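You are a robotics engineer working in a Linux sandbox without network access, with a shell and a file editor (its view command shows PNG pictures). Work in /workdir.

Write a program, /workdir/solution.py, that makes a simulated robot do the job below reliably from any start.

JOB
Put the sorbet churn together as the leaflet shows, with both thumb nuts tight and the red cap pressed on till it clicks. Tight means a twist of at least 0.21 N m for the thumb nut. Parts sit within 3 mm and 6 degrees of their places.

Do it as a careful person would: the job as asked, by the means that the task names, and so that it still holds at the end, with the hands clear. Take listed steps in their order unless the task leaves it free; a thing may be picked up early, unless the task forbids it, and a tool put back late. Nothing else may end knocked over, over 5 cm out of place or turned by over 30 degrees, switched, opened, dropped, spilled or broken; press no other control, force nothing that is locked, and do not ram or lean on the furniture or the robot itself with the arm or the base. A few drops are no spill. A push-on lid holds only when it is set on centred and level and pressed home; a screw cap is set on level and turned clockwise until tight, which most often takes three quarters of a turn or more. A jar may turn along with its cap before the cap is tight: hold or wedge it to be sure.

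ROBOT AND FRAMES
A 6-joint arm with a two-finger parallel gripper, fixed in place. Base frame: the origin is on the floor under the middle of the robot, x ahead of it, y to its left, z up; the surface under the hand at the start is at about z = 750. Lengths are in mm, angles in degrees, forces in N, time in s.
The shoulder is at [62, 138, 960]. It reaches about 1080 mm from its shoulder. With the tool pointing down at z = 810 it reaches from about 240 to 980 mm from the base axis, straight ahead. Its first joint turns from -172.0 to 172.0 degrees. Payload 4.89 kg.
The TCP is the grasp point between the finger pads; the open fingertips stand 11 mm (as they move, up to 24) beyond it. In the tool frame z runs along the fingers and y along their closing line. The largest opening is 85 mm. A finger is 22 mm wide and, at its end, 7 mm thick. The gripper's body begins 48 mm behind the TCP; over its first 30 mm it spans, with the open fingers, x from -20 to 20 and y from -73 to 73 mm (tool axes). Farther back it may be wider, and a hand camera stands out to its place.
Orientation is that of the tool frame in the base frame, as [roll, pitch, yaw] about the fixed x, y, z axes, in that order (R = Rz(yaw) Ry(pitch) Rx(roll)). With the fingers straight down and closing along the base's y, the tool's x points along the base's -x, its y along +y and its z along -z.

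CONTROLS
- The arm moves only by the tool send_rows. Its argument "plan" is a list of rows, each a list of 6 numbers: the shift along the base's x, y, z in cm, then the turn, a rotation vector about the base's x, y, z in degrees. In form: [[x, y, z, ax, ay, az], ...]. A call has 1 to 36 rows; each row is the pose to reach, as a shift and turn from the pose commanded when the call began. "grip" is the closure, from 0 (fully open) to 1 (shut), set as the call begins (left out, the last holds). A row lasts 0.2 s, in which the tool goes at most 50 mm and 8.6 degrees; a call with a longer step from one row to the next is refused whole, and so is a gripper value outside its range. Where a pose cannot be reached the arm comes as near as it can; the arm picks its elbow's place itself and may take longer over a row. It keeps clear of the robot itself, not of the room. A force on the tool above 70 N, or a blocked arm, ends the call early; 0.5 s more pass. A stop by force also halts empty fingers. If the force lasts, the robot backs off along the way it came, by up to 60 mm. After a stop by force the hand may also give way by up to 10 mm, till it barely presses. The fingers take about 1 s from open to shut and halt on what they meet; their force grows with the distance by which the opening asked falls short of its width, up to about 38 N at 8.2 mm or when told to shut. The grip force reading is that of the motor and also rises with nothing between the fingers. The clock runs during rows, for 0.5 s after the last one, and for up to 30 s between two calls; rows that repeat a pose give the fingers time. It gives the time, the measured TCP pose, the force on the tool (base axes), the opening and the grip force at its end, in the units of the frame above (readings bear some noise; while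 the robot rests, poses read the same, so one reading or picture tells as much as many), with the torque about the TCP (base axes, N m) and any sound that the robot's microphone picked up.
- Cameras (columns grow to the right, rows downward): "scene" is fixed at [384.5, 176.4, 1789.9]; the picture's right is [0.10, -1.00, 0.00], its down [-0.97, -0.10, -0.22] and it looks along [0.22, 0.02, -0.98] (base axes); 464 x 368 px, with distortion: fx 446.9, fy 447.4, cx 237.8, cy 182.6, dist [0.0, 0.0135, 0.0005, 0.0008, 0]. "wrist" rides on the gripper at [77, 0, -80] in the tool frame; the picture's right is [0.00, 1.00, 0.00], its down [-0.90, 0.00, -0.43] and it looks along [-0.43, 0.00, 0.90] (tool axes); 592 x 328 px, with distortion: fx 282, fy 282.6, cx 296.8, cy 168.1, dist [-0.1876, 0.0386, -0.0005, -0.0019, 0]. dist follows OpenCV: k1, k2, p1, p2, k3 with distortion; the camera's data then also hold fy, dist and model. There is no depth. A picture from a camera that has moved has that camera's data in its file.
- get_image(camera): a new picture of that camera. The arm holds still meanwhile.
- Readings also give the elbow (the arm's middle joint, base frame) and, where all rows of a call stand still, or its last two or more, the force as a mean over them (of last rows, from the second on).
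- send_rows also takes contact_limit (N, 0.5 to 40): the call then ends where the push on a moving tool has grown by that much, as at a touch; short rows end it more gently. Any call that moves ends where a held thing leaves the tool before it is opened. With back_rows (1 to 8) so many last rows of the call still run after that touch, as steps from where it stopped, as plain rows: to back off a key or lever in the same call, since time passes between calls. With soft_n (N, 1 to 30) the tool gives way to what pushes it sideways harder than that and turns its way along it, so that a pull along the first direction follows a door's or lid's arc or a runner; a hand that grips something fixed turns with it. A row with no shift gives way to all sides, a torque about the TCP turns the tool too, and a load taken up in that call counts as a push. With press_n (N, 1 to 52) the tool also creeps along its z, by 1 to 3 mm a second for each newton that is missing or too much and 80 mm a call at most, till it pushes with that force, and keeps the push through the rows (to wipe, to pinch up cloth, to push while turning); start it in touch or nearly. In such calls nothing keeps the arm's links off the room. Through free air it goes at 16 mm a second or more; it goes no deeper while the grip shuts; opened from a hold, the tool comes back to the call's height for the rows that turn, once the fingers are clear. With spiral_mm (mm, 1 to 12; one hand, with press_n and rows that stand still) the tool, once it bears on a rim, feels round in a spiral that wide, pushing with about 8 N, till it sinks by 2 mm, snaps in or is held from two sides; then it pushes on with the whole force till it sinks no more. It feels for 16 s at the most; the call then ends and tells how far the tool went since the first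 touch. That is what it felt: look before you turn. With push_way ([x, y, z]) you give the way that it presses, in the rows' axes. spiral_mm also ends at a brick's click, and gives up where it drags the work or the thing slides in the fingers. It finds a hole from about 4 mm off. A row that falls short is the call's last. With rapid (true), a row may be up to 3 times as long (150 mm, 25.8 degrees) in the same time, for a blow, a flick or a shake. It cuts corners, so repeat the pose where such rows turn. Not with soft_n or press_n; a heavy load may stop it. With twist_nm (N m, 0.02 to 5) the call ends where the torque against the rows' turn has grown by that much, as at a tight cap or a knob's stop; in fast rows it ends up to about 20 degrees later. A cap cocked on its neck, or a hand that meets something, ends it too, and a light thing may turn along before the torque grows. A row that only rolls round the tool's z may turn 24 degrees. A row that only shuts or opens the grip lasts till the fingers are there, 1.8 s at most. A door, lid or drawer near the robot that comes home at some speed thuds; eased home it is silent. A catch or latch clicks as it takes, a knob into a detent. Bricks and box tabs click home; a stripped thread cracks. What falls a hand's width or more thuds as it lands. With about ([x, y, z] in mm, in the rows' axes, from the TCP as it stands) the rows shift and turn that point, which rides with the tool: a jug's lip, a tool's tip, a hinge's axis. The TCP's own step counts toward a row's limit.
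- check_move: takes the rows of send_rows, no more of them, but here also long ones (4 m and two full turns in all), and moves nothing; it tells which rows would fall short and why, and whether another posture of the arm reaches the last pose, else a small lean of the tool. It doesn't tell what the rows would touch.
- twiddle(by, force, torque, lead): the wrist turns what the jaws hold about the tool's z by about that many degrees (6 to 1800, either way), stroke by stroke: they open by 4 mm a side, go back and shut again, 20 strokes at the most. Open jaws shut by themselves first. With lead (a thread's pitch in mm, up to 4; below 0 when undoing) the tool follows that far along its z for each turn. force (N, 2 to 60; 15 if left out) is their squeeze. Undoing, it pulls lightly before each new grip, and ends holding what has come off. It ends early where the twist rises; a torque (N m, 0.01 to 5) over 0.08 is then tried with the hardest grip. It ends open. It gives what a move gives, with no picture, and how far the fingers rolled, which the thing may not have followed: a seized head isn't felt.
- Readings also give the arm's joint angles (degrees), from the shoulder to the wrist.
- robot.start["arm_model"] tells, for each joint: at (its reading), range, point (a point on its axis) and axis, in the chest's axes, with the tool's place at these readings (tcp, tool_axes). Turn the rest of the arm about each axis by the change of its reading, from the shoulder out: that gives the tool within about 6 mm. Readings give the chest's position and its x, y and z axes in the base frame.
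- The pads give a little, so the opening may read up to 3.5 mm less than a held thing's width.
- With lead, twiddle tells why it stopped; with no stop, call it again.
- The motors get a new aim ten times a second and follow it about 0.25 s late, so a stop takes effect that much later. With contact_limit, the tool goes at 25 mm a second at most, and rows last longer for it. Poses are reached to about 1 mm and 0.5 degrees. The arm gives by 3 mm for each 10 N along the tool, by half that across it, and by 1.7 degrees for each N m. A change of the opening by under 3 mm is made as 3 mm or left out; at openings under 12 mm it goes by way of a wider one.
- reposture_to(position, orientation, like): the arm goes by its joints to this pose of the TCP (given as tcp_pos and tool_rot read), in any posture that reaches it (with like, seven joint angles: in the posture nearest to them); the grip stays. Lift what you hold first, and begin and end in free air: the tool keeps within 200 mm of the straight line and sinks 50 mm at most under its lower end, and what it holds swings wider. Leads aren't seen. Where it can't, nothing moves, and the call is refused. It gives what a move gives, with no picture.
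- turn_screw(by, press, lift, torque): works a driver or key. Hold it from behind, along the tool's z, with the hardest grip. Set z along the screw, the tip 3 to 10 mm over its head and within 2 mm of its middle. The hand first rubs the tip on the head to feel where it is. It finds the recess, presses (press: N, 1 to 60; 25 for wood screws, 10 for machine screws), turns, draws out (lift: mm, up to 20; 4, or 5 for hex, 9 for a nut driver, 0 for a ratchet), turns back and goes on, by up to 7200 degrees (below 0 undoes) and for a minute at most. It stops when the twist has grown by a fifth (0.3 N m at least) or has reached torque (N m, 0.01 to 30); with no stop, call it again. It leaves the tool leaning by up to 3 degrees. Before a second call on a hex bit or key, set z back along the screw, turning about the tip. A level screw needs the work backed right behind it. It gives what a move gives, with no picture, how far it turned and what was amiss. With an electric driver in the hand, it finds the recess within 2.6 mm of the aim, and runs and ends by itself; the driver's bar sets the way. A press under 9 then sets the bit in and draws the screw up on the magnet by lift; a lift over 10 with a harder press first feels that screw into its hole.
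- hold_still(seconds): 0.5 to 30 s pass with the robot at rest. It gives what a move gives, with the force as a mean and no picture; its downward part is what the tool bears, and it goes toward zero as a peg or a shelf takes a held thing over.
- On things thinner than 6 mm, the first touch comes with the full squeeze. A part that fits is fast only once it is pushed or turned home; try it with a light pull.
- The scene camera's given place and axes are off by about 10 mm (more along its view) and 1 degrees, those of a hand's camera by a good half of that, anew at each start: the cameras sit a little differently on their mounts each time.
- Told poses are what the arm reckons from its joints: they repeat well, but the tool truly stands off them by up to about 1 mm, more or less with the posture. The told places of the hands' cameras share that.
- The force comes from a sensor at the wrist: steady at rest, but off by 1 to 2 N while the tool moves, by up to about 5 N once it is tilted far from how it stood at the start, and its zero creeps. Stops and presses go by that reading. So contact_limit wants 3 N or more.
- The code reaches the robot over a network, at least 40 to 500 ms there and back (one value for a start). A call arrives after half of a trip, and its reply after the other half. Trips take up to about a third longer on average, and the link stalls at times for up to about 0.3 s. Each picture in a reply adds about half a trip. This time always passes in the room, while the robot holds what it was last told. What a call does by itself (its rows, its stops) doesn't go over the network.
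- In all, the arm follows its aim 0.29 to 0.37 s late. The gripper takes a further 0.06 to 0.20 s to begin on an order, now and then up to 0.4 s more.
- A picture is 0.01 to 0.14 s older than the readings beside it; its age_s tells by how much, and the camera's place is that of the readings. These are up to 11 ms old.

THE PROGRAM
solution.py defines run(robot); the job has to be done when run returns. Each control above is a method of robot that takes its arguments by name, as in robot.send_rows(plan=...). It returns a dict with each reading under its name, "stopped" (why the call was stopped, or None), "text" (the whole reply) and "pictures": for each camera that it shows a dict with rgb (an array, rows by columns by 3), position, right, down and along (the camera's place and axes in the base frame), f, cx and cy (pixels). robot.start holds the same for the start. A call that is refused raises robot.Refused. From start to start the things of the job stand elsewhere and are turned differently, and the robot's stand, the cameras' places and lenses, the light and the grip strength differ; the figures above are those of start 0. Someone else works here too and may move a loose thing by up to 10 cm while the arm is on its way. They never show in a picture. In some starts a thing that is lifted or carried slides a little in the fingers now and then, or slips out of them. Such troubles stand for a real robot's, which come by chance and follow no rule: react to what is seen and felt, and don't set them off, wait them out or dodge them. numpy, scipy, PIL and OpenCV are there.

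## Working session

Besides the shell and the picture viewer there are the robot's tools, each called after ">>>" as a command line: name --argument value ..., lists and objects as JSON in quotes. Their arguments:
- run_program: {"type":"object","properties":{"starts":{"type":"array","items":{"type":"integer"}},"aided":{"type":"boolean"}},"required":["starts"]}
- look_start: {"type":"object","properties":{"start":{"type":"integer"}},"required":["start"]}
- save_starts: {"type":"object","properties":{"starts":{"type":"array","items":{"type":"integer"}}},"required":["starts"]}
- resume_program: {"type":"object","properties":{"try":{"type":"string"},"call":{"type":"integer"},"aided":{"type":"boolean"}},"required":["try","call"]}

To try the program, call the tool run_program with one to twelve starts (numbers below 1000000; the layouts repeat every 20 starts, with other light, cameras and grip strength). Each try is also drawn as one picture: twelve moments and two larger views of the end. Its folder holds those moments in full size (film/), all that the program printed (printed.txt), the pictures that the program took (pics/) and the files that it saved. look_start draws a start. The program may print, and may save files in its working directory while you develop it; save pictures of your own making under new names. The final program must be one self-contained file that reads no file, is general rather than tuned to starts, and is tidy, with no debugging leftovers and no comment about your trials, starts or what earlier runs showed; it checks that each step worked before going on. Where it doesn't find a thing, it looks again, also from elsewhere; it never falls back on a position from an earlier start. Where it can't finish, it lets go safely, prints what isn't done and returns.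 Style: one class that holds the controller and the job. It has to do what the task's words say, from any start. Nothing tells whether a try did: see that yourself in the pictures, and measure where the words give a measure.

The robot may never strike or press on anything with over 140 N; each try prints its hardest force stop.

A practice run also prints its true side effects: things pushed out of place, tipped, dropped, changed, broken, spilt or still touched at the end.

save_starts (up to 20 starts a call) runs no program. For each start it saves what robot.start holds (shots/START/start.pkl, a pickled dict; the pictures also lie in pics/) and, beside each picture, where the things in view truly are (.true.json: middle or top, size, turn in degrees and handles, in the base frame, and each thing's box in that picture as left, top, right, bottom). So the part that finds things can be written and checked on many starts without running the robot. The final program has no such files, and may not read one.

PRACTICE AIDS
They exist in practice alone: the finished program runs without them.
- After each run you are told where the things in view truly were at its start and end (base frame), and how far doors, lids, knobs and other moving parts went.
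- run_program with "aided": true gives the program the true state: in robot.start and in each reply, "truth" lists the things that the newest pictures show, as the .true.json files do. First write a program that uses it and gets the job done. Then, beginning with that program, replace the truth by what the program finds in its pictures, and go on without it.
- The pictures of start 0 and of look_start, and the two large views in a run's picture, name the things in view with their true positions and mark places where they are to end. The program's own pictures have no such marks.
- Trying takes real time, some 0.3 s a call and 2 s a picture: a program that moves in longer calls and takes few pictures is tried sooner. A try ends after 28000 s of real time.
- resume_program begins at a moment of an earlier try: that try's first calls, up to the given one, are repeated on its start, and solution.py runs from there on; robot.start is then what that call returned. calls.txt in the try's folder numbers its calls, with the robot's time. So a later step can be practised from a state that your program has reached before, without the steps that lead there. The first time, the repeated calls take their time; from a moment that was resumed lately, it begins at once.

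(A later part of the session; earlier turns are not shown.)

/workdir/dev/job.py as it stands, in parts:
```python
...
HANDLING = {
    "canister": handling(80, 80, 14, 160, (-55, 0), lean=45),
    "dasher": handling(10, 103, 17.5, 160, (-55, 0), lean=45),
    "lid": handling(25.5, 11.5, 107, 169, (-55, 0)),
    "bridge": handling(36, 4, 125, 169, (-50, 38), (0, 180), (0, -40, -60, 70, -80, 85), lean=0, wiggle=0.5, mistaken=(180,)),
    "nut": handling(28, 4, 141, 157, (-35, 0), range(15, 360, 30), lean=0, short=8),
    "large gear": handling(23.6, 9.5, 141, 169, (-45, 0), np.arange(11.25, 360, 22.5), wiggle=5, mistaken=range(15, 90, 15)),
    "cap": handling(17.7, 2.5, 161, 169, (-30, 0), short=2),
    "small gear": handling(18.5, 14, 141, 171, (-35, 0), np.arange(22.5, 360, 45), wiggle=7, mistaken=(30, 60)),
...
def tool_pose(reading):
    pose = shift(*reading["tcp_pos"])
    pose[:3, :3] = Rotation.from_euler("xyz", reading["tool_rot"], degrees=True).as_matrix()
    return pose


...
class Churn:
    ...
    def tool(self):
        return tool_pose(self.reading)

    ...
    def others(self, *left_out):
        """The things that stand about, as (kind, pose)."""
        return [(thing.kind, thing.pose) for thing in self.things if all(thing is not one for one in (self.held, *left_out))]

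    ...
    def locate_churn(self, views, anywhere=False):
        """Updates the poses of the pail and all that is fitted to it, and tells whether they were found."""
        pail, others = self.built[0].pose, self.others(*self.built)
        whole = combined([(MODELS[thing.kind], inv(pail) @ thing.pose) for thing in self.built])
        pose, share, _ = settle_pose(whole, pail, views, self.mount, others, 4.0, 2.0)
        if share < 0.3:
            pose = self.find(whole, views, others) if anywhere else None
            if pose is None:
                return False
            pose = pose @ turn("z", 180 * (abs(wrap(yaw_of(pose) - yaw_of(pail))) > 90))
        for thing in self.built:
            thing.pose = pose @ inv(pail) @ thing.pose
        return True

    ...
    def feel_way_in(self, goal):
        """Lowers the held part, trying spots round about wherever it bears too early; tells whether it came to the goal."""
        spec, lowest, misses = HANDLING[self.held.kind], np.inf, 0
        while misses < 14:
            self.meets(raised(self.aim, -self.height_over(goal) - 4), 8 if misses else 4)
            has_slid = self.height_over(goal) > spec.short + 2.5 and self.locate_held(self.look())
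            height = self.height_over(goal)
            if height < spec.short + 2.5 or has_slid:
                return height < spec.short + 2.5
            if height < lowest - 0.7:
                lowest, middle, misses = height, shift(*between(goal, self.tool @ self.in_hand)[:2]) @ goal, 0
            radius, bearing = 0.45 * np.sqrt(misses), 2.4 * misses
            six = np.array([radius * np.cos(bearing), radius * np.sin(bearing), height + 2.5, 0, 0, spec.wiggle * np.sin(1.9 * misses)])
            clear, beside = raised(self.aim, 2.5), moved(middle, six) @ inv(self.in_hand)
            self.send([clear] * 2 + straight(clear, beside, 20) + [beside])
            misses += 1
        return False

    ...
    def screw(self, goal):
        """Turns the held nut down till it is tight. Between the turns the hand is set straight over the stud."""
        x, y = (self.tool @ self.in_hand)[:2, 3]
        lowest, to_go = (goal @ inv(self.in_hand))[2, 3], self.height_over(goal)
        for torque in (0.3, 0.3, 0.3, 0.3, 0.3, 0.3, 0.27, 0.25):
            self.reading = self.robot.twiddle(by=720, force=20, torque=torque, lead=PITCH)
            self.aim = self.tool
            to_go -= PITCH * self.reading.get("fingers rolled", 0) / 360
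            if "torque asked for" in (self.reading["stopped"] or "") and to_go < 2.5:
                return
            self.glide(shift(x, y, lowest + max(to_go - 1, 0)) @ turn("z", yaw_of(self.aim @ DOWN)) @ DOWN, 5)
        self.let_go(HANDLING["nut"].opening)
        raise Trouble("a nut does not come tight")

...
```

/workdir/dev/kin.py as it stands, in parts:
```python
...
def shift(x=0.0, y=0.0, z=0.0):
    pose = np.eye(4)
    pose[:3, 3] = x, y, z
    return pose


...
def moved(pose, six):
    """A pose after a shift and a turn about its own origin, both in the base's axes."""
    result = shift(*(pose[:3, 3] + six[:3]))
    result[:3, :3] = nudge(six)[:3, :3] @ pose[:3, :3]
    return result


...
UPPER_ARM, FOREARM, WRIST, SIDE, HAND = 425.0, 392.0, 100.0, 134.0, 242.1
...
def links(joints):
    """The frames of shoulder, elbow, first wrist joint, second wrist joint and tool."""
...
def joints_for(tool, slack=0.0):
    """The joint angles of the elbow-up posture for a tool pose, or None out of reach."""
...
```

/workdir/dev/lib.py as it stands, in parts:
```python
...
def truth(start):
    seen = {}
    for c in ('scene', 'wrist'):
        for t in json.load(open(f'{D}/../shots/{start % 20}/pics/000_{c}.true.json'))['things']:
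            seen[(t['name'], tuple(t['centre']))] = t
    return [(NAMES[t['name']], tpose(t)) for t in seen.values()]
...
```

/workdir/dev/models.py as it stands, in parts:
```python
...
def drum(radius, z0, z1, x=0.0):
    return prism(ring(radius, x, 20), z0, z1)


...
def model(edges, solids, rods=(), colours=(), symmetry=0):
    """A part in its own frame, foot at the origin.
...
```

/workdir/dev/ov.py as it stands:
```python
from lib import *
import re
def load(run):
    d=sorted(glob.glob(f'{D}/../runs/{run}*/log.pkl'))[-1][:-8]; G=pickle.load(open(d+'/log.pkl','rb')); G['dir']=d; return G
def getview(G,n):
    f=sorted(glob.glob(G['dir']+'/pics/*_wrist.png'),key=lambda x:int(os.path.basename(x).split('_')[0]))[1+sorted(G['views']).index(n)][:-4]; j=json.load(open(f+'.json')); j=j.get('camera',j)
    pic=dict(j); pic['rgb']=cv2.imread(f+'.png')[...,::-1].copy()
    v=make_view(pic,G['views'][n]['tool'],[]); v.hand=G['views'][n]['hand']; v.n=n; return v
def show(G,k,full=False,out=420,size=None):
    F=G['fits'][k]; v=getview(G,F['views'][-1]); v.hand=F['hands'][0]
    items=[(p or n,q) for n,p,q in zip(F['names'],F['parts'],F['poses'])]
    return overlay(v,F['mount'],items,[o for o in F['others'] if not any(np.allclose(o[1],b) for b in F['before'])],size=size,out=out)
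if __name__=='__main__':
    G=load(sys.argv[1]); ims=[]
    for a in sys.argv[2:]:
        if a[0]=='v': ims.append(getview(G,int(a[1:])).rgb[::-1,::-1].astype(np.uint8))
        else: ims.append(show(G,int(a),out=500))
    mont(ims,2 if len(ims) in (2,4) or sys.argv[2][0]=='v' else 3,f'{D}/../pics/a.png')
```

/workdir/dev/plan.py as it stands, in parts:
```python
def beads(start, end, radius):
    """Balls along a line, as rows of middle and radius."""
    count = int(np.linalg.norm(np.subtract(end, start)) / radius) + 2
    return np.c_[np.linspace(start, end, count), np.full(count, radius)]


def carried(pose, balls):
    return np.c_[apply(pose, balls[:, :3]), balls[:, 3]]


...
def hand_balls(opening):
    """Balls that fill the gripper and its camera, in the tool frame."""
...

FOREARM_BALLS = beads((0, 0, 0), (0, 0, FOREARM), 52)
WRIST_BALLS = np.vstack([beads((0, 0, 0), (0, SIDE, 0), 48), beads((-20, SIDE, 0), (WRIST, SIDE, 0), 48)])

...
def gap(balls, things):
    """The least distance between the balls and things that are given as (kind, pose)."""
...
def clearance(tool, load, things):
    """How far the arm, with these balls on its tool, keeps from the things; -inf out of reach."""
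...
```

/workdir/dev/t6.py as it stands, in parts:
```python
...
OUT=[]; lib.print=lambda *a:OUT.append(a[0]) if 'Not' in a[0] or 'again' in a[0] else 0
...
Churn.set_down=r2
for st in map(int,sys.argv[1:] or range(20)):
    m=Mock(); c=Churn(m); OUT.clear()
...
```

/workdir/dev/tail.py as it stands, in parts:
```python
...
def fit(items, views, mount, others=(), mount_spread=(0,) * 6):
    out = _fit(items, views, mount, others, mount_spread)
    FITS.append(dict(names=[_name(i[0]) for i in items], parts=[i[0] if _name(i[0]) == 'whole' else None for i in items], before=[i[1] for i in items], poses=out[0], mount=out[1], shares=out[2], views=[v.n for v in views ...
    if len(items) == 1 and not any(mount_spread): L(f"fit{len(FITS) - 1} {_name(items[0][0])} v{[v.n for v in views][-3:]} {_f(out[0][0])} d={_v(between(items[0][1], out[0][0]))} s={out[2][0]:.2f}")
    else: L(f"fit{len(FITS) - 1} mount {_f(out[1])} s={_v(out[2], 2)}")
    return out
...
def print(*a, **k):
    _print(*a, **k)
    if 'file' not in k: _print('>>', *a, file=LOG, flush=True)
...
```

>>> run_program --starts '[43,47,54,52,53,55]'

```text
start 43: the program ran to its end; ended at 1050 s after 406 calls; force stops 0; side effects: none; picture: runs/019_start43/film.png
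truly, at the start (base frame, mm): churn pail middle [681.0, 290.0, 828.0], turned -176.0 degrees; churn canister middle [816.0, 518.0, 800.0], turned 178.0 degrees; churn dasher middle [663.0, 551.0, 825.0], turned -122.0 degrees; canister lid middle [545.0, 508.0, 762.0], turned 163.0 degrees; gear bridge middle [514.0, 293.0, 773.0], turned -84.0 degrees; large gear middle [746.0, 137.0, 760.0], turned -86.0 degrees; small gear middle [592.0, 14.0, 778.0], turned 120.0 degrees; churn crank middle [650.0, 144.0, 772.0], turned 127.0 degrees; thumb nut middle [534.0, 75.0, 758.0], turned 177.0 degrees; thumb nut middle [658.0, 23.0, 758.0], turned -91.0 degrees; shaft cap middle [483.0, 32.0, 757.0], turned 117.0 degrees
truly, at the end (base frame, mm): churn pail middle [682.0, 290.0, 828.0], turned -176.0 degrees; churn canister middle [682.0, 291.0, 814.0], turned -77.0 degrees; canister lid middle [682.0, 290.0, 869.0], turned 169.0 degrees; gear bridge middle [681.0, 291.0, 898.0], turned -176.0 degrees; large gear middle [682.0, 290.0, 901.0], turned -86.0 degrees; small gear middle [636.0, 288.0, 919.0], turned 93.0 degrees; churn crank middle [609.0, 287.0, 949.0], turned -177.0 degrees; thumb nut middle [770.0, 296.0, 899.0], turned 138.0 degrees; thumb nut middle [594.0, 284.0, 899.0], turned -65.0 degrees; shaft cap middle [682.0, 290.0, 918.0], turned 151.0 degrees
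Trying again: the lid has slipped out of the fingers.
The churn is put together.

start 47: the program ran to its end; ended at 1044 s after 357 calls; force stops 0; side effects: none; picture: runs/019_start47/film.png
truly, at the start (base frame, mm): churn pail middle [815.0, 281.0, 828.0], turned -90.0 degrees; churn canister middle [968.0, 491.0, 800.0], turned -22.0 degrees; churn dasher middle [646.0, 280.0, 825.0], turned 158.0 degrees; canister lid middle [765.0, 472.0, 762.0], turned -13.0 degrees; gear bridge middle [625.0, -37.0, 773.0], turned 86.0 degrees; large gear middle [849.0, 103.0, 760.0], turned 92.0 degrees; small gear middle [727.0, -50.0, 778.0], turned 83.0 degrees; churn crank middle [735.0, 124.0, 772.0], turned -172.0 degrees; thumb nut middle [708.0, 43.0, 758.0], turned -72.0 degrees; thumb nut middle [728.0, -133.0, 758.0], turned -179.0 degrees; shaft cap middle [864.0, -16.0, 757.0], turned -57.0 degrees
truly, at the end (base frame, mm): churn pail middle [812.0, 284.0, 828.0], turned -94.0 degrees; churn canister middle [812.0, 285.0, 814.0], turned -39.0 degrees; canister lid middle [811.0, 285.0, 869.0], turned -32.0 degrees; gear bridge middle [811.0, 284.0, 898.0], turned -94.0 degrees; large gear middle [811.0, 285.0, 901.0], turned 175.0 degrees; small gear middle [809.0, 240.0, 919.0], turned 176.0 degrees; churn crank middle [807.0, 212.0, 949.0], turned -94.0 degrees; thumb nut middle [819.0, 372.0, 899.0], turned -12.0 degrees; thumb nut middle [805.0, 197.0, 899.0], turned -104.0 degrees; shaft cap middle [811.0, 285.0, 918.0], turned -32.0 degrees
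The churn is put together.

start 54: the program ran to its end; ended at 1301 s after 511 calls; force stops 0; side effects: none; picture: runs/019_start54/film.png
truly, at the start (base frame, mm): churn pail middle [716.0, 288.0, 828.0], turned 1.0 degrees; churn canister middle [905.0, 478.0, 800.0], turned -101.0 degrees; churn dasher middle [599.0, 509.0, 825.0], turned 175.0 degrees; canister lid middle [762.0, 466.0, 762.0], turned 163.0 degrees; gear bridge middle [550.0, 301.0, 773.0], turned 81.0 degrees; large gear middle [767.0, 75.0, 760.0], turned -36.0 degrees; small gear middle [532.0, -26.0, 778.0], turned 45.0 degrees; churn crank middle [730.0, -26.0, 772.0], turned 121.0 degrees; thumb nut middle [600.0, 50.0, 758.0], turned 76.0 degrees; thumb nut middle [657.0, 163.0, 758.0], turned -4.0 degrees; shaft cap middle [581.0, -77.0, 757.0], turned -160.0 degrees
truly, at the end (base frame, mm): churn pail middle [716.0, 289.0, 828.0], turned 0.0 degrees; churn canister middle [716.0, 289.0, 814.0], turned 33.0 degrees; canister lid middle [716.0, 289.0, 869.0], turned 166.0 degrees; gear bridge middle [717.0, 289.0, 898.0], turned 0.0 degrees; large gear middle [716.0, 289.0, 901.0], turned 0.0 degrees; small gear middle [762.0, 290.0, 919.0], turned 91.0 degrees; churn crank middle [789.0, 290.0, 949.0], turned 1.0 degrees; thumb nut middle [628.0, 288.0, 899.0], turned 81.0 degrees; thumb nut middle [804.0, 289.0, 899.0], turned -128.0 degrees; shaft cap middle [716.0, 289.0, 918.0], turned -115.0 degrees
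Trying again: the canister has slipped out of the fingers.
Trying again: the dasher has slipped out of the fingers.
Trying again: the lid has slipped out of the fingers.
Trying again: the bridge has slipped out of the fingers.
The churn is put together.

start 52: the program ran to its end; ended at 1038 s after 363 calls; force stops 0; side effects: none; picture: runs/019_start52/film.png
truly, at the start (base frame, mm): churn pail middle [648.0, 136.0, 828.0], turned -5.0 degrees; churn canister middle [672.0, 281.0, 800.0], turned 90.0 degrees; churn dasher middle [809.0, 379.0, 825.0], turned -172.0 degrees; canister lid middle [544.0, 366.0, 762.0], turned -144.0 degrees; gear bridge middle [486.0, 184.0, 773.0], turned -87.0 degrees; large gear middle [493.0, -109.0, 760.0], turned 98.0 degrees; small gear middle [668.0, -142.0, 778.0], turned -173.0 degrees; churn crank middle [773.0, -11.0, 772.0], turned 80.0 degrees; thumb nut middle [603.0, -90.0, 758.0], turned 72.0 degrees; thumb nut middle [528.0, -9.0, 758.0], turned 134.0 degrees; shaft cap middle [718.0, -27.0, 757.0], turned 19.0 degrees
truly, at the end (base frame, mm): churn pail middle [648.0, 136.0, 828.0], turned -6.0 degrees; churn canister middle [648.0, 136.0, 814.0], turned 55.0 degrees; canister lid middle [648.0, 135.0, 869.0], turned 179.0 degrees; gear bridge middle [648.0, 136.0, 898.0], turned 174.0 degrees; large gear middle [648.0, 135.0, 901.0], turned 83.0 degrees; small gear middle [603.0, 141.0, 919.0], turned 175.0 degrees; churn crank middle [576.0, 143.0, 949.0], turned 175.0 degrees; thumb nut middle [560.0, 145.0, 899.0], turned 73.0 degrees; thumb nut middle [735.0, 126.0, 899.0], turned 135.0 degrees; shaft cap middle [648.0, 135.0, 918.0], turned 57.0 degrees
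Trying again: the small gear is not where it was.
The churn is put together.

start 53: the program ran to its end; ended at 1165 s after 379 calls; force stops 0; side effects: none; picture: runs/019_start53/film.png
truly, at the start (base frame, mm): churn pail middle [796.0, 131.0, 828.0], turned -83.0 degrees; churn canister middle [908.0, 350.0, 800.0], turned 57.0 degrees; churn dasher middle [677.0, 482.0, 825.0], turned 7.0 degrees; canister lid middle [754.0, 344.0, 762.0], turned -133.0 degrees; gear bridge middle [576.0, 231.0, 773.0], turned 96.0 degrees; large gear middle [817.0, -46.0, 760.0], turned -113.0 degrees; small gear middle [839.0, -148.0, 778.0], turned 111.0 degrees; churn crank middle [697.0, -100.0, 772.0], turned -93.0 degrees; thumb nut middle [672.0, 33.0, 758.0], turned 179.0 degrees; thumb nut middle [646.0, 287.0, 758.0], turned -54.0 degrees; shaft cap middle [665.0, 95.0, 757.0], turned 86.0 degrees
truly, at the end (base frame, mm): churn pail middle [796.0, 131.0, 828.0], turned -83.0 degrees; churn canister middle [797.0, 131.0, 814.0], turned 169.0 degrees; canister lid middle [797.0, 132.0, 869.0], turned -138.0 degrees; gear bridge middle [796.0, 132.0, 898.0], turned -83.0 degrees; large gear middle [798.0, 132.0, 901.0], turned -83.0 degrees; small gear middle [802.0, 87.0, 919.0], turned -173.0 degrees; churn crank middle [806.0, 60.0, 949.0], turned -83.0 degrees; thumb nut middle [806.0, 44.0, 899.0], turned -106.0 degrees; thumb nut middle [785.0, 219.0, 899.0], turned -5.0 degrees; shaft cap middle [797.0, 132.0, 918.0], turned -162.0 degrees
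Trying again: the nut is not where it was.
The churn is put together.

start 55: the program ran to its end; ended at 946 s after 357 calls; force stops 0; side effects: none; picture: runs/019_start55/film.png
truly, at the start (base frame, mm): churn pail middle [727.0, 276.0, 828.0], turned -91.0 degrees; churn canister middle [890.0, 422.0, 800.0], turned 77.0 degrees; churn dasher middle [825.0, 549.0, 825.0], turned -106.0 degrees; canister lid middle [672.0, 506.0, 762.0], turned -31.0 degrees; gear bridge middle [540.0, 233.0, 773.0], turned -89.0 degrees; large gear middle [733.0, 107.0, 760.0], turned 80.0 degrees; small gear middle [666.0, -13.0, 778.0], turned -62.0 degrees; churn crank middle [594.0, 116.0, 772.0], turned -94.0 degrees; thumb nut middle [541.0, -11.0, 758.0], turned 32.0 degrees; thumb nut middle [601.0, -14.0, 758.0], turned 179.0 degrees; shaft cap middle [599.0, -74.0, 757.0], turned -110.0 degrees
truly, at the end (base frame, mm): churn pail middle [727.0, 277.0, 828.0], turned -91.0 degrees; churn canister middle [727.0, 276.0, 814.0], turned -179.0 degrees; canister lid middle [727.0, 277.0, 869.0], turned -47.0 degrees; gear bridge middle [727.0, 277.0, 898.0], turned -91.0 degrees; large gear middle [727.0, 276.0, 901.0], turned 0.0 degrees; small gear middle [726.0, 232.0, 919.0], turned -1.0 degrees; churn crank middle [725.0, 205.0, 949.0], turned -91.0 degrees; thumb nut middle [725.0, 189.0, 899.0], turned 119.0 degrees; thumb nut middle [728.0, 364.0, 899.0], turned -114.0 degrees; shaft cap middle [727.0, 276.0, 918.0], turned -84.0 degrees
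The churn is put together.
```

```bash
cd /workdir/dev; grep -h RSS ../runs/019*/log.txt | tr '\n' ' '; echo; grep -E "twiddle|^fit[0-9]+ (pail|bridge) " ../runs/019_start47/log.txt | tail -18 | sed -E "s/ t[0-9.]+ twiddle \{'by': 720, 'force': 20, 'torque'://; s/, 'lead': 1.0\}//; s/mean force: \[[^]]*\] \| //; s/fingers rolled/rolled/; s/the twist at the wrist rose to the//" | cut -c1-170; for s in 43 47 52 53 54 55; do echo "-- $s $(grep -E "HEIGHT|SLID" ../runs/019_start$s/log.txt | awk '{n=split($NF,a,","); if($1=="SLID") printf "%s; ", $0; else printf "%s %s; ", $2, a[3]}' | cut -c1-400)"; done; grep -h "held thing left" ../runs/019*/log.txt | sed -E 's/ r=.*w=/ w=/; s/joints allow.*\] \| //' | cut -c1-110
```

```text
RSS 242 cpu 95 RSS 244 cpu 75 RSS 241 cpu 83 RSS 242 cpu 89 RSS 243 cpu 132 RSS 242 cpu 74 
fit126 bridge v[131] 625.2 -36.8 750.0 0.0 0.0 -94.0 d=-0.0,-0.0,0.0,0.0,0.0,0.0 s=0.74
fit127 bridge v[133] 625.1 -36.6 750.0 0.0 0.0 86.0 d=-0.1,0.2,0.0,0.0,0.0,-0.0 s=0.74
fit128 bridge v[133] 625.0 -36.6 750.0 0.0 0.0 -94.0 d=-0.0,-0.1,0.0,0.0,0.0,0.0 s=0.64
fit129 bridge v[131, 133] 625.1 -36.7 750.0 0.0 0.0 86.0 d=0.1,-0.1,0.0,0.0,0.0,0.0 s=0.82
fit130 bridge v[131, 133] 625.1 -36.7 750.0 0.0 0.0 -94.0 d=-0.0,-0.0,0.0,0.0,0.0,0.0 s=0.71
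fit136 pail v[143] 811.9 284.2 750.0 0.0 0.0 85.3 d=-0.1,-0.1,0.0,0.0,0.0,-0.0 s=0.84
fit139 bridge v[156] 811.5 284.3 875.1 0.0 0.0 -94.6 d=-0.1,-0.2,0.1,0.0,0.0,-0.0 s=0.84
fit149 pail v[171] 812.2 284.6 750.0 0.0 0.0 85.4 d=0.0,0.0,0.0,0.0,0.0,-0.1 s=0.81
#176 0.3 p=818.8,372.8,923.6 r=179.4,-0.4,70.5 F=0.1,-0.2,0.7 T=0.02,0.01,-0.01 w=42.2 rolled: 720.0 | strokes: 5
#178 0.3 p=818.8,373.0,921.4 r=179.6,-0.8,70.6 F=-0.4,0.1,0.3 T=-0.02,-0.05,0.01 w=42.2 rolled: 720.0 | strokes: 5
#180 0.3 p=818.5,372.7,917.2 r=-179.6,-0.2,71.1 F=0.0,0.4,0.1 T=-0.06,0.00,0.02 w=41.4 rolled: 720.0 | strokes: 5
#182 0.3 p=817.8,372.5,919.4 r=-179.9,-0.2,-137.0 F=-0.2,-0.3,0.5 T=0.04,-0.01,0.01 w=41.4 rolled: 8.0 | strokes: 2 | stopped:  torque asked for
fit162 pail v[204] 812.1 285.4 750.0 0.0 0.0 85.7 d=-0.0,-0.1,0.0,0.0,0.0,-0.1 s=0.87
#209 0.3 p=805.7,196.7,924.0 r=-179.3,0.2,71.5 F=0.0,-0.3,-0.1 T=0.04,0.02,0.00 w=42.2 rolled: 720.0 | strokes: 5
#211 0.3 p=805.6,197.5,920.7 r=179.8,0.6,71.0 F=0.1,0.3,0.5 T=-0.07,0.02,0.01 w=42.2 rolled: 720.0 | strokes: 5
#213 0.3 p=805.4,196.9,919.5 r=179.4,0.1,71.2 F=-0.4,-0.5,0.7 T=0.05,-0.05,0.00 w=42.2 rolled: 720.0 | strokes: 5
#215 0.3 p=805.6,197.4,919.7 r=180.0,-0.2,47.2 F=-0.3,0.1,0.1 T=-0.02,-0.04,0.00 w=42.2 rolled: 8.0 | strokes: 2 | stopped:  torque asked for
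fit229 bridge v[302] 811.5 285.0 875.0 0.0 0.0 -94.2 d=-0.1,-0.2,0.0,0.0,0.0,0.0 s=0.80
-- 43 canister 2.1; dasher 0.0; lid -0.2; SLID bridge -0.7 0.0 -3.9 -0.0 -0.1 0.0; bridge -0.4; nut 6.3; nut 15.0; nut 15.0; nut 14.6; nut 14.6; nut 14.4; nut 14.4; nut 5.5; large 0.0; cap 1.9; small 27.0; small 26.9; small 0.2; crank -0.0; 
-- 47 canister 0.4; dasher 0.5; lid -0.1; bridge 0.2; nut 6.1; nut 5.7; large -0.1; cap 1.7; small 19.5; small 19.5; crank 0.0; 
-- 52 canister 10.9; SLID canister -0.6 -0.3 -10.3 -0.0 0.1 -0.0; canister 0.6; dasher 0.4; lid 0.2; bridge 0.1; nut 5.9; nut 5.8; large 0.1; cap 1.5; SLID small gear 0.5 -0.2 -3.3 0.0 -0.0 0.0; small -0.7; crank -0.0; 
-- 53 canister 0.0; dasher 2.7; dasher 2.7; dasher 2.7; dasher 2.7; dasher 2.6; dasher 2.6; dasher 2.6; dasher 2.5; dasher 2.4; lid 0.6; bridge 26.7; bridge 26.7; nut 5.9; nut 5.9; SLID large gear 0.0 0.0 -7.0 0.2 -0.0 -0.0; large 0.1; cap 3.2; small 0.0; crank 0.2; 
-- 54 canister -0.4; dasher 0.4; lid -0.2; bridge 0.4; nut 6.0; nut 5.8; large 0.3; cap 1.9; small 0.1; crank -0.0; 
-- 55 canister 0.4; dasher 0.8; lid 0.6; bridge 0.1; nut 5.4; nut 5.6; SLID large gear 0.1 0.2 -4.2 0.8 -0.5 -0.2; large 0.7; cap 1.4; SLID small gear -0.5 0.2 -0.0 0.5 1.3 0.0; small 7.7; small 7.8; small 7.6; small 7.4; small 7.2; small 7.1; crank -0.0; 
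#110 t243.7 14r[187.9,-198.8,169.3,-0.2,-0.1,-10.3]  p=638.3,428.9,967.9 w=15.1 heard: thud | stopped in row 8
#41 t104.2 20r[-138.3,-146.1,153.9,-11.9,2.5,102.8]  p=860.3,451.1,1003.3 w=70.3 stopped in row 5: the held th
#110 t244.2 13r[154.6,-181.0,160.1,-0.1,0.1,6.4]  p=600.0,509.7,1048.9 w=0.0 stopped in row 4: the held thing 
#173 t370.3 11r[5.5,-163.2,169.6,-0.0,0.0,-14.5]  p=764.6,453.0,962.6 w=16.0 stopped in row 5: the held thing 
#252 t518.0 16r[127.4,88.2,169.5,0.4,-0.1,9.9]  p=635.3,313.4,972.0 w=25.8 heard: thud | stopped in row 13: th
```

```bash
cd /workdir/dev && grep -E "^fit[0-9]+ (pail|whole)|^== (pick|insert)" ../runs/019_start47/log.txt | grep -E "pail|==| 750.0 " | head -22 | cut -c1-120; cat > t11.py <<'E'
from ov import *
out=[]
for run in sorted(glob.glob('../runs/019*'))+sorted(glob.glob('../runs/018_start2[1469]')):
    G=load(os.path.basename(run)); row=[]
    for k,F in enumerate(G['fits']):
        if F['names']==['bridge'] and F['shares'][0]>0.7 and (len(F['views'])==2 or F['poses'][0][2,3]>800):
            if k and G['fits'][k-1]['names']==['bridge'] and G['fits'][k-1]['views']==F['views']: continue
            vs=[getview(G,n) for n in F['views']]
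            rod=model([np.array([[0,0,-50,1,0,0.]])],[drum(3.1,16,46)],[(3.1,17,42,0,0)])
            p,_,s=fit([(rod,F['poses'][0]@shift(44.5),(1.5,0.1,0,0,0,0))],vs,F['mount'])
            v=inv(F['poses'][0])@(vs[-1].tool@F['mount'])[:,3]; side=abs(v[1])/np.hypot(v[0]-44,v[1])
            if side>0.7 and s[0]>0.4: row.append(round((inv(F['poses'][0])@p[0])[0,3],1))
    print(run[-12:],row); out+=row
print(np.mean(out))
E
python3 t11.py
```

```text
fit0 pail v[12, 14, 16] 816.2 281.1 750.0 0.0 0.0 90.2 d=0.2,-0.9,0.0,0.0,0.0,-0.2 s=0.33
fit1 pail v[12, 14, 16] 795.1 279.7 750.0 0.0 0.0 102.7 d=-0.9,-0.3,0.0,0.0,0.0,-0.0 s=0.21
fit2 pail v[12, 14, 16] 775.2 287.2 750.0 0.0 0.0 64.7 d=-0.8,-0.8,0.0,0.0,0.0,0.6 s=0.16
fit13 pail v[12, 14, 16] 814.6 281.3 750.0 0.0 0.0 89.6 d=0.6,0.3,0.0,0.0,0.0,-0.1 s=0.72
fit14 pail v[12, 14, 16] 793.3 278.9 750.0 0.0 0.0 103.5 d=0.3,-0.1,0.0,0.0,0.0,0.1 s=0.22
fit15 pail v[12, 14, 16] 775.8 272.4 750.0 0.0 0.0 115.8 d=-0.2,0.4,0.0,0.0,0.0,0.1 s=0.18
== pick canister
fit92 whole v[43] 814.7 283.4 750.0 0.0 0.0 87.7 d=0.1,2.2,0.0,0.0,0.0,-0.5 s=0.45
fit93 pail v[43] 814.7 283.7 750.0 0.0 0.0 87.7 d=0.0,0.3,0.0,0.0,0.0,0.0 s=0.55
== insert
== pick dasher
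fit105 whole v[76] 812.3 284.4 750.0 0.0 0.0 87.1 d=-0.5,0.7,0.0,0.0,0.0,-0.6 s=0.64
fit106 pail v[76] 812.0 284.5 750.0 0.0 0.0 87.1 d=-0.3,0.0,0.0,0.0,0.0,-0.0 s=0.81
== insert
== pick lid
fit118 whole v[113] 812.6 284.5 750.0 0.0 0.0 85.3 d=-0.4,0.1,0.0,0.0,0.0,0.2 s=0.68
== insert
== pick bridge
fit135 whole v[143] 811.9 284.3 750.0 0.0 0.0 85.3 d=0.3,-0.2,0.0,0.0,0.0,-0.0 s=0.75
fit136 pail v[143] 811.9 284.2 750.0 0.0 0.0 85.3 d=-0.1,-0.1,0.0,0.0,0.0,-0.0 s=0.84
== insert
== pick nut
/019_start43 []
/019_start47 []
/019_start52 []
/019_start53 []
/019_start54 []
/019_start55 []
/018_start21 []
/018_start24 []
/018_start26 []
/018_start29 []
nan
numpy/_core/fromnumeric.py:3860: RuntimeWarning: Mean of empty slice.
  return _methods._mean(a, axis=axis, dtype=dtype,
numpy/_core/_methods.py:144: RuntimeWarning: invalid value encountered in scalar divide
  ret = ret.dtype.type(ret / rcount)
```

```bash
cd /workdir/dev && ./lg 019_start47 '== calibrate' '== pick bridge' 112 | grep -E "^#|^==" | grep -v "cl4\|3r\[-\?0" | sed -E "s/ T=.*//" | cut -c1-105
```

```text
== calibrate
#17 19r[148.7,163.1,-145.0,0,0,-113.1]  p=848.8,103.0,899.9 r=180.0,0.1,66.9 F=-0.4,0.1,0.5
#19 18r[0,0,0,0,0,120.0]  p=848.8,103.0,900.0 r=179.8,0.1,-173.0 F=-0.3,-0.1,0.8
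#21 16r[0,0,0,0,0,100.0]  p=848.8,102.9,900.1 r=179.9,0,-73.2 F=-0.5,0.3,0.1
#23 5r[0,0,-80.0]  p=848.5,102.8,820.2 r=179.9,0,-73.2 F=-0.6,0.2,0.3
#25 20r[0,0,116.0,0,0,-129.0]  p=848.4,102.9,936.1 r=-179.8,-0.1,157.9 F=-0.5,0.3,-0.3
#26 17r[0,0,-116.0,0,0,-91.0]  p=848.5,103.7,820.1 r=180.0,0,67.0 F=0.1,0.4,0.6
== fit_part canister pail
== pick canister
#28 2r[0,0,0] {'grip': 0.0} p=848.5,103.7,820.2 r=180.0,0,67.0 F=0.2,0.1,0.5
#30 20r[51.7,151.9,139.2,-23.0,-5.1,123.8]  p=900.0,254.7,959.0 r=-171.2,17.1,-166.6 F=0.3,-1.5,-0.2
#31 20r[-14.4,214.4,12.5,-76.3,-0.4,131.2]  p=886.0,469.9,971.6 r=-167.7,-41.2,-19.8 F=1.0,-2.4,-1.0
#32 6r[-7.0,21.2,-39.8,-9.6,-2.2,11.2]  p=879.1,491.0,931.6 r=-180.0,-44.8,-0.1 F=0.6,-2.4,0.1
#34 4r[53.0,0.2,-53.0]  p=931.0,490.8,878.7 r=-180.0,-44.8,-0.1 F=0.3,-2.6,-0.3
#36 2r[-0.2,0,0]  p=932.0,490.8,878.9 r=-180.0,-44.8,-0.1 F=0.4,-2.8,-0.3
#37 17r[31.8,0,-31.8] cl6 p=963.4,491.6,852.5 r=-179.6,-45.3,-0.3 F=1.0,-2.6,-0.4
#38 2r[0,0,0] {'grip': 0.18} p=963.7,491.0,851.4 r=179.9,-45.3,0.1 F=0.2,-2.3,2.5
#41 6r[0,0,20.0]  p=963.3,490.7,867.3 r=-180.0,-45.1,0.0 F=0.9,-2.3,-3.1
== bring pail
#42 17r[-189.8,-198.4,164.4,-0.1,-0.3,-15.3]  p=773.6,292.6,1031.2 r=-180.0,-45.2,-15.5 F=1.0,-2.1,-2.2
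#44 3r[37.4,-7.6,-7.8,0,0,-1.9]  p=810.9,284.8,1023.4 r=180.0,-45.2,-17.0 F=0.4,-2.0,-2.3
== insert
#46 2r[0,0,-9.0]  p=810.9,284.7,1014.9 r=180.0,-45.2,-17.0 F=1.2,-2.2,-2.2
== let_go
#55 2r[0,0,0] {'grip': 0.0} p=811.6,285.1,865.9 r=-180.0,-45.3,-17.5 F=0.7,-2.3,0.1
#57 9r[-30.5,9.6,31.6]  p=780.5,294.5,897.7 r=-180.0,-45.3,-17.4 F=1.3,-2.4,-0.6
== check_seated canister
#58 2r[0,0,0] {'grip': 0.0} p=780.6,294.5,897.8 r=-180.0,-45.3,-17.5 F=1.1,-2.7,-0.4
== fit_part dasher pail
== pick dasher
#62 2r[0,0,0] {'grip': 0.72} p=780.6,294.5,897.8 r=-180.0,-45.3,-17.5 F=0.7,-2.4,-0.7
#64 20r[-98.6,-11.5,82.1,60.5,2.6,-112.6]  p=682.0,283.7,979.5 r=-172.8,4.5,-142.1 F=0.4,-0.7,-0.1
#65 6r[-36.6,-2.7,18.4,4.7,7.1,-29.4]  p=646.0,280.5,997.8 r=-179.8,-0.1,-171.7 F=0.7,0.5,0.1
#67 4r[0.3,-0.1,-75.0,0,0,-0.2]  p=645.8,280.5,922.8 r=-179.8,-0.1,-171.6 F=-0.2,-0.2,0.7
#69 2r[0,0.1,0]  p=645.9,280.5,922.9 r=-179.8,-0.1,-171.7 F=0.1,0.1,0.8
#70 17r[0,0,-45.0] cl6 p=646.1,280.5,878.3 r=-179.8,-0.1,-171.7 F=0.0,0.7,0.6
#71 2r[0,0,0] {'grip': 1.0} p=646.1,280.4,878.3 r=179.7,0,-171.7 F=0.1,0.7,0.9
#74 6r[0,0,20.0]  p=645.9,280.2,898.2 r=179.7,0,-171.7 F=0.0,0.2,-1.1
== bring pail
#75 17r[185.2,56.3,160.2,0.2,0.2,64.9]  p=830.7,336.6,1057.9 r=179.6,-0.1,-107.0 F=0.0,0,-0.8
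#77 8r[-18.7,-52.1,-7.9,-0.1,0,-45.6]  p=812.3,284.4,1050.3 r=179.4,-0.1,-152.5 F=0.1,0.4,-0.8
== insert
#79 2r[0,0,-9.0]  p=812.6,284.4,1041.4 r=179.4,-0.1,-152.4 F=-0.4,0.3,-0.6
== let_go
#93 2r[0,0,0] {'grip': 0.72} p=812.4,284.9,896.4 r=179.9,0,-152.8 F=0.2,0.1,0.9
#95 9r[0,-0.1,45.0]  p=811.9,284.3,941.5 r=179.9,0.1,-152.8 F=0.4,0.1,-0.5
== check_seated dasher
#96 2r[0,0,0] {'grip': 0.0} p=811.9,284.4,941.3 r=179.9,0,-152.8 F=0.3,-0.3,-0.2
== fit_part lid dasher
== pick lid
#100 2r[0,0,0] {'grip': 0.54} p=811.9,284.4,941.3 r=179.9,0,-152.8 F=-0.2,0.1,-0.2
#102 11r[-47.6,187.3,-35.3,-0.1,-0.1,2.8]  p=764.1,471.6,905.9 r=179.9,0.1,-149.9 F=0.3,0.6,0.5
#104 4r[0.4,0.6,-75.0]  p=765.0,472.6,831.3 r=179.9,0.1,-149.9 F=0.2,0.3,0.6
#106 2r[0.2,0.2,0]  p=765.0,472.6,831.4 r=179.9,0.1,-149.9 F=0.1,0.4,0.4
#107 17r[0,0,-45.0] cl6 p=765.0,472.4,785.7 r=179.9,0.1,-149.9 F=-0.7,0.5,0.6
#108 2r[0,0,0] {'grip': 0.82} p=765.0,472.4,785.9 r=179.9,0.1,-149.9 F=-0.5,0.9,0.7
#111 6r[0,0,20.0]  p=764.8,472.4,805.8 r=179.9,0.1,-149.9 F=-0.4,0,-0.3
== bring dasher
#112 14r[99.9,-176.4,168.8,0.1,-0.1,-18.0]  p=865.1,295.7,975.2 r=179.9,0,-168.0 F=-0.6,0.3,-0.1
#114 6r[-53.5,-11.4,-7.9,0,0.1,-1.7]  p=811.6,284.7,966.6 r=179.9,0.1,-169.6 F=0.0,0,0.5
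== insert
#116 2r[0,0,-9.0,0,0.1,0]  p=811.7,284.7,958.4 r=179.9,0.1,-169.6 F=-0.1,0.2,0.2
== let_go
#120 2r[0,0,0] {'grip': 0.54} p=811.2,284.7,893.0 r=179.9,0.1,-169.6 F=0.2,-0.5,0.7
#122 9r[0.1,-0.1,45.0]  p=810.9,284.8,937.4 r=179.9,0.1,-169.6 F=0.1,0.4,-0.5
== check_seated lid
#123 2r[0,0,0] {'grip': 0.0} p=811.0,284.8,937.3 r=179.9,0.1,-169.6 F=-0.1,0.4,-0.5
== fit_part bridge pail
== pick bridge
```

View /workdir/runs/019_start47/film.png

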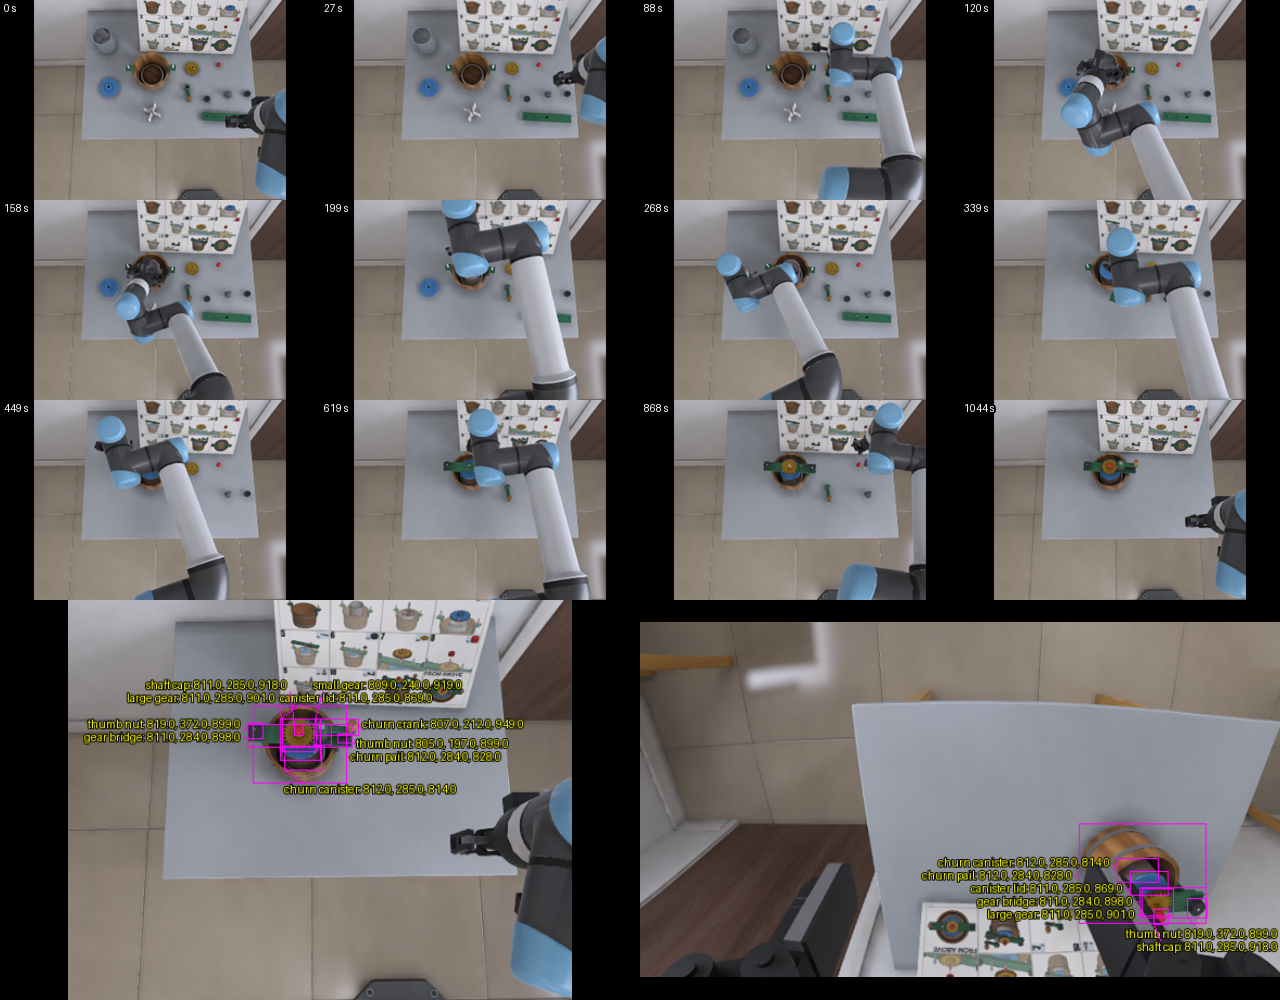

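```bash
cd /workdir/dev && grep -E "^fit[0-9]+ pail" ../runs/018_start27/log.txt | sed -n '4p;7,10p' | cut -c1-100; cat > t12.py <<'E'
from ov import *
G=load(sys.argv[1]); st=int(sys.argv[1].split('start')[1])
T=[(n,p) for n,p in truth(st) if n==sys.argv[4]]
prev=None
for n,name,kw,o in G['texts']:
    if name=='send_rows':
        if prev is not None and int(sys.argv[2])<=n<=int(sys.argv[3]) and len(kw['plan'])>3:
            P=[moved(prev,np.array(r)*[10,10,10,1,1,1]) for r in kw['plan']]
            c=[clearance(p,hand_balls(85),T) for p in P]
            print(n,' '.join(f'{x:.0f}' for x in c))
        prev=tool_pose(o)
E
python3 t12.py 019_start47 16 42 pail; python3 ov.py 019_start47 v18 v22 v24 v27
```

```text
fit13 pail v[12, 14, 16] 814.7 282.1 750.0 0.0 0.0 89.7 d=0.7,0.1,0.0,0.0,0.0,-0.1 s=0.73
fit93 pail v[43] 811.0 285.4 750.0 0.0 0.0 87.2 d=0.0,0.0,0.0,0.0,0.0,-0.0 s=0.76
fit106 pail v[80] 812.5 285.1 750.0 0.0 0.0 87.2 d=0.1,-0.1,0.0,0.0,0.0,-0.1 s=0.76
fit136 pail v[150] 812.5 283.9 750.0 0.0 0.0 85.9 d=-0.1,-0.2,0.0,0.0,0.0,-0.0 s=0.83
fit149 pail v[177] 812.5 284.8 750.0 0.0 0.0 86.0 d=0.0,-0.0,0.0,0.0,0.0,-0.1 s=0.81
17 50 50 50 50 50 50 50 50 50 50 50 50 50 50 50 50 50 50 50
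19 50 50 50 50 50 50 50 50 48 44 39 34 33 33 33 33 33 33
21 32 32 32 34 37 43 47 50 50 50 50 50 50 50 50 50
23 50 40 30 30 30
25 46 50 50 50 50 50 50 50 50 50 50 49 47 48 48 48 49 50 50 50
26 50 50 50 50 50 50 50 50 50 50 50 50 50 44 39 39 39
30 43 50 50 50 50 50 50 50 50 50 50 50 50 50 50 50 50 50 50 50
31 50 50 50 50 50 50 50 49 47 45 44 45 46 48 50 50 50 50 50 50
32 50 50 50 50 50 50
34 50 49 49 49
37 47 45 42 39 37 34 32 29 26 24 21 19 16 14 12 9 9
41 14 17 21 24 27 27
42 50 50 50 50 50 50 50 50 50 50 50 50 50 50 50 50 50
```

View /workdir/pics/a.png

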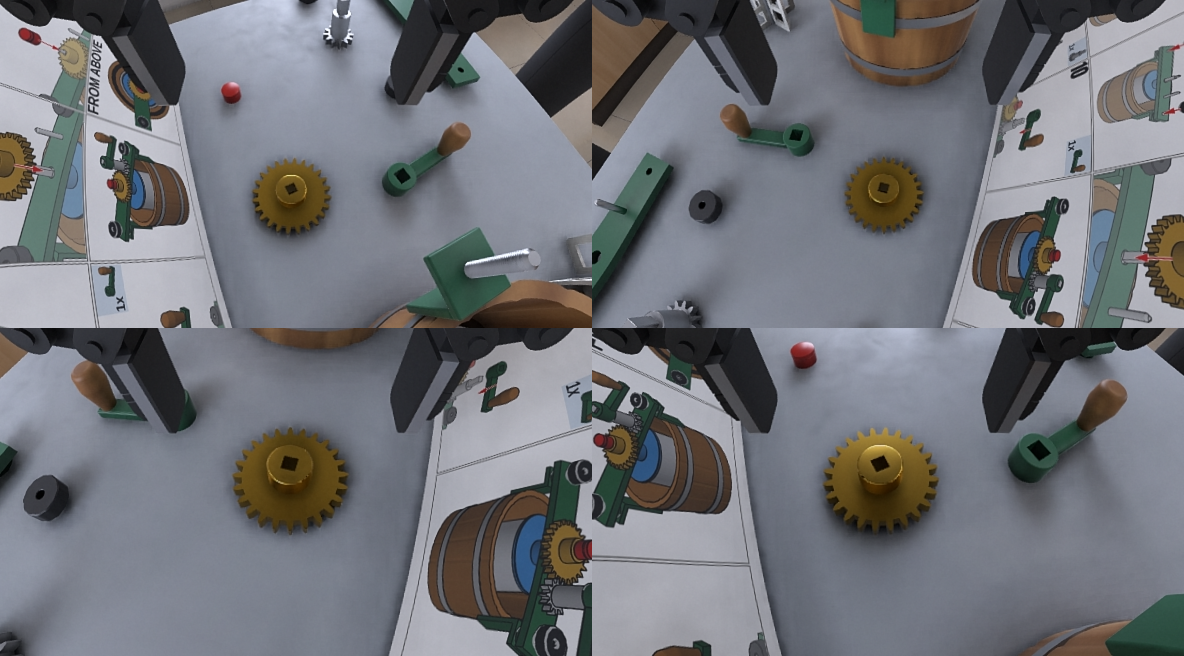

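```bash
cd /workdir/dev && cat > t13.py <<'E'
from ov import *
G=load('019_start47'); T=truth(7)
for n,name,kw,o in G['texts']:
    if n in (37,38,41,55):
        tool=tool_pose(o); j=joints_for(tool); print(n,o['joint angles'],j.round(1),o['elbow'],o['tcp_pos'])
        sh,el,pi,ro,_=links(j); print(' elbow',el[:3,3].round(),'pitch',pi[:3,3].round(),'roll',ro[:3,3].round())
        for nm,b in (('hand',carried(tool,hand_balls(85))),('fore',carried(el,FOREARM_BALLS)),('wrist',carried(pi,WRIST_BALLS))):
            for t in T:
                if t[0] in('pail','dasher'):
                    g=[gap(x[None],[t]) for x in b]; k=int(np.argmin(g))
                    if g[k]<40: print('  ',nm,t[0],round(g[k],1),b[k].round())
E
python3 t13.py; python3 - <<'E'
import pickle
S=pickle.load(open('/workdir/shots/7/start.pkl','rb')); print(S['arm_model'])
E
ls ../runs/019_start47/film; grep -E "^(36|37|38|41) " ../runs/019_start47/calls.txt
```

```text
37 [25.1, 78.4, 0.0, 25.1, 145.9, 107.4, -161.6] [  25.1   78.1   25.6  146.2  107.4 -161.6] [434.1, 183.3, 1046.0] [963.4, 491.6, 852.5]
 elbow [ 437.  177. 1048.] pitch [781. 338. 955.] roll [ 791.  491. 1023.]
   fore pail 12.3 [781. 338. 955.  52.]
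   fore dasher 37.0 [652. 278. 990.  52.]
   wrist pail 16.3 [781. 338. 955.  48.]
38 [25.1, 78.4, 0.0, 25.1, 145.9, 107.7, -161.8] [  25.1   78.3   25.3  146.   107.6 -161.8] [434.1, 182.8, 1045.0] [963.7, 491.0, 851.4]
 elbow [ 437.  177. 1046.] pitch [782. 338. 954.] roll [ 792.  491. 1022.]
   fore pail 11.3 [782. 338. 954.  52.]
   fore dasher 35.9 [652. 278. 989.  52.]
   wrist pail 15.3 [782. 338. 954.  48.]
41 [25.1, 77.0, 0.0, 25.6, 144.8, 107.5, -161.7] [  25.1   77.    25.5  144.7  107.5 -161.7] [432.1, 182.0, 1055.8] [963.3, 490.7, 867.3]
 elbow [ 435.  176. 1056.] pitch [782. 338. 971.] roll [ 792.  491. 1038.]
   fore pail 24.8 [782. 338. 971.  52.]
   wrist pail 28.8 [782. 338. 971.  48.]
55 [18.4, 46.8, 0.0, 88.3, 174.4, 114.6, -153.0] [  18.4   46.8   88.3  174.4  114.6 -153. ] [352.2, 105.1, 1251.0] [811.6, 285.1, 865.9]
 elbow [ 354.   98. 1251.] pitch [616. 185. 973.] roll [ 647.  337. 1036.]
   hand pail 2.9 [808. 356. 898.   9.]
   hand dasher 30.8 [708. 307. 911.  18.]
{'at': [43.67, 8.95, 0.0, 95.47, 104.52, 89.99, 43.66], 'range': [[-170.0, 170.0], [-95.0, 112.0], [0.0, 0.0], [2.0, 164.0], [-66.0, 273.0], [-170.0, 170.0], [-175.0, 175.0]], 'point': [[60.0, 0.0, 0.0], [-35.3, 99.8, 0.0], [-35.3, 99.8, 0.0], [103.0, 50.7, 419.8], [377.6, 312.9, 322.2], [289.9, 404.8, 322.2], [362.3, 473.9, 222.3]], 'axis': [[0.0, 0.0, 1.0], [-0.6905, 0.7233, 0.0], [0.0, 0.0, 0.0], [-0.6905, 0.7233, 0.0], [0.6905, -0.7233, 0.0], [-0.7233, -0.6905, -0.0017], [0.0011, 0.0013, -1.0]], 'slides': [False, False, False, False, False, False, False], 'tcp': [362.5, 474.1, 80.3], 'tool_axes': [[-1.0, -0.0001, -0.0011], [-0.0001, 1.0, 0.0013], [0.0011, 0.0013, -1.0]]}
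00_0s.png
01_27s.png
02_88s.png
03_120s.png
04_158s.png
05_199s.png
06_268s.png
07_339s.png
08_449s.png
09_619s.png
10_868s.png
11_1044s.png
36 105.5 s send_rows
37 109.8 s send_rows
38 111.6 s send_rows
41 115.4 s send_rows
```

```bash
cd /workdir/dev && python3 - <<'E'
p=open('plan.py').read()
p=p.replace('FOREARM_BALLS = beads((0, 0, 0), (0, 0, FOREARM), 52)','FOREARM_BALLS = np.vstack([beads((0, 7, 0), (0, 7, FOREARM - 30), 72), (0, 7, FOREARM, 76)])')
p=p.replace('beads((0, 0, 0), (0, SIDE, 0), 48), beads((-20, SIDE, 0), (WRIST, SIDE, 0), 48)','beads((0, -10, 0), (0, SIDE, 0), 62), beads((-15, SIDE, 0), (WRIST, SIDE, 0), 60)')
open('plan.py','w').write(p)
s=open('job.py').read()
s=s.replace('self.mount, others, 4.0, 2.0)','self.mount, others, 7.0, 6.0)')
s=s.replace('spec.short + 2.5','spec.short + 4').replace('short=8)','short=6)').replace('short=2)','short=1)')
open('job.py','w').write(s)
t=open('t6.py').read()
t=t.replace("for st in map","cg=Churn.choose_grasp\ndef c2(s,t,g,f=False):\n    r=cg(s,t,g,f)\n    if r is not None and abs(r[2,2])<0.99: OUT.append(f'{t.kind} {np.degrees(np.arccos(-r[2,2])):.0f} room {clearance(t.pose@r,hand_balls(HANDLING[t.kind].opening),s.others(t)):.0f}')\n    return r\nChurn.choose_grasp=c2\nfor st in map")
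open('t6.py','w').write(t)
E
sed -i 's/if side>0.7 and s\[0\]>0.4:/if side>0.45 and s[0]>0.25:/' t11.py; python3 t11.py 2>&1 | tail -11; python3 t6.py
```

```text
/019_start43 []
/019_start47 []
/019_start52 []
/019_start53 [np.float64(44.2)]
/019_start54 []
/019_start55 []
/018_start21 []
/018_start24 []
/018_start26 []
/018_start29 []
44.2
0 ['canister 15 room 42', 'dasher 15 room 50', 'setdown bridge'] 4 1701
1 ['dasher 15 room 50', 'setdown bridge'] 4 1705
2 ['dasher 30 room 50', 'setdown bridge', 'small gear 15 room 6'] 4 1713
3 ['canister 15 room 50', 'setdown bridge'] 4 1685
4 ['canister 15 room 50'] 2 1604
5 ['dasher 15 room 50'] 4 1623
6 ['canister 15 room 32', 'dasher 15 room 50', 'cap 15 room 15', 'small gear 15 room 12'] 3 1633
7 ['Not done: the canister cannot be gripped where it stands. Not fitted: canister, dasher, lid, bridge, large gear, small gear, crank, nut, nut, cap.'] 1 118
8 ['canister 30 room 31', 'dasher 30 room 50', 'cap 15 room 14'] 3 1676
9 ['canister 15 room 16', 'dasher 30 room 50'] 3 1637
10 [] 3 1569
11 ['dasher 15 room 50'] 3 1576
12 [] 3 1548
13 ['canister 15 room 50'] 3 1597
14 ['canister 15 room 50', 'setdown bridge'] 4 1674
15 ['canister 15 room 50', 'dasher 15 room 50'] 3 1583
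16 ['canister 15 room 50'] 3 1586
17 ['cap 45 room 25', 'setdown cap'] 5 1682
18 ['canister 30 room 46', 'small gear 15 room 8'] 3 1622
19 ['dasher 15 room 50', 'nut 15 room 23', 'setdown nut'] 6 1742
```

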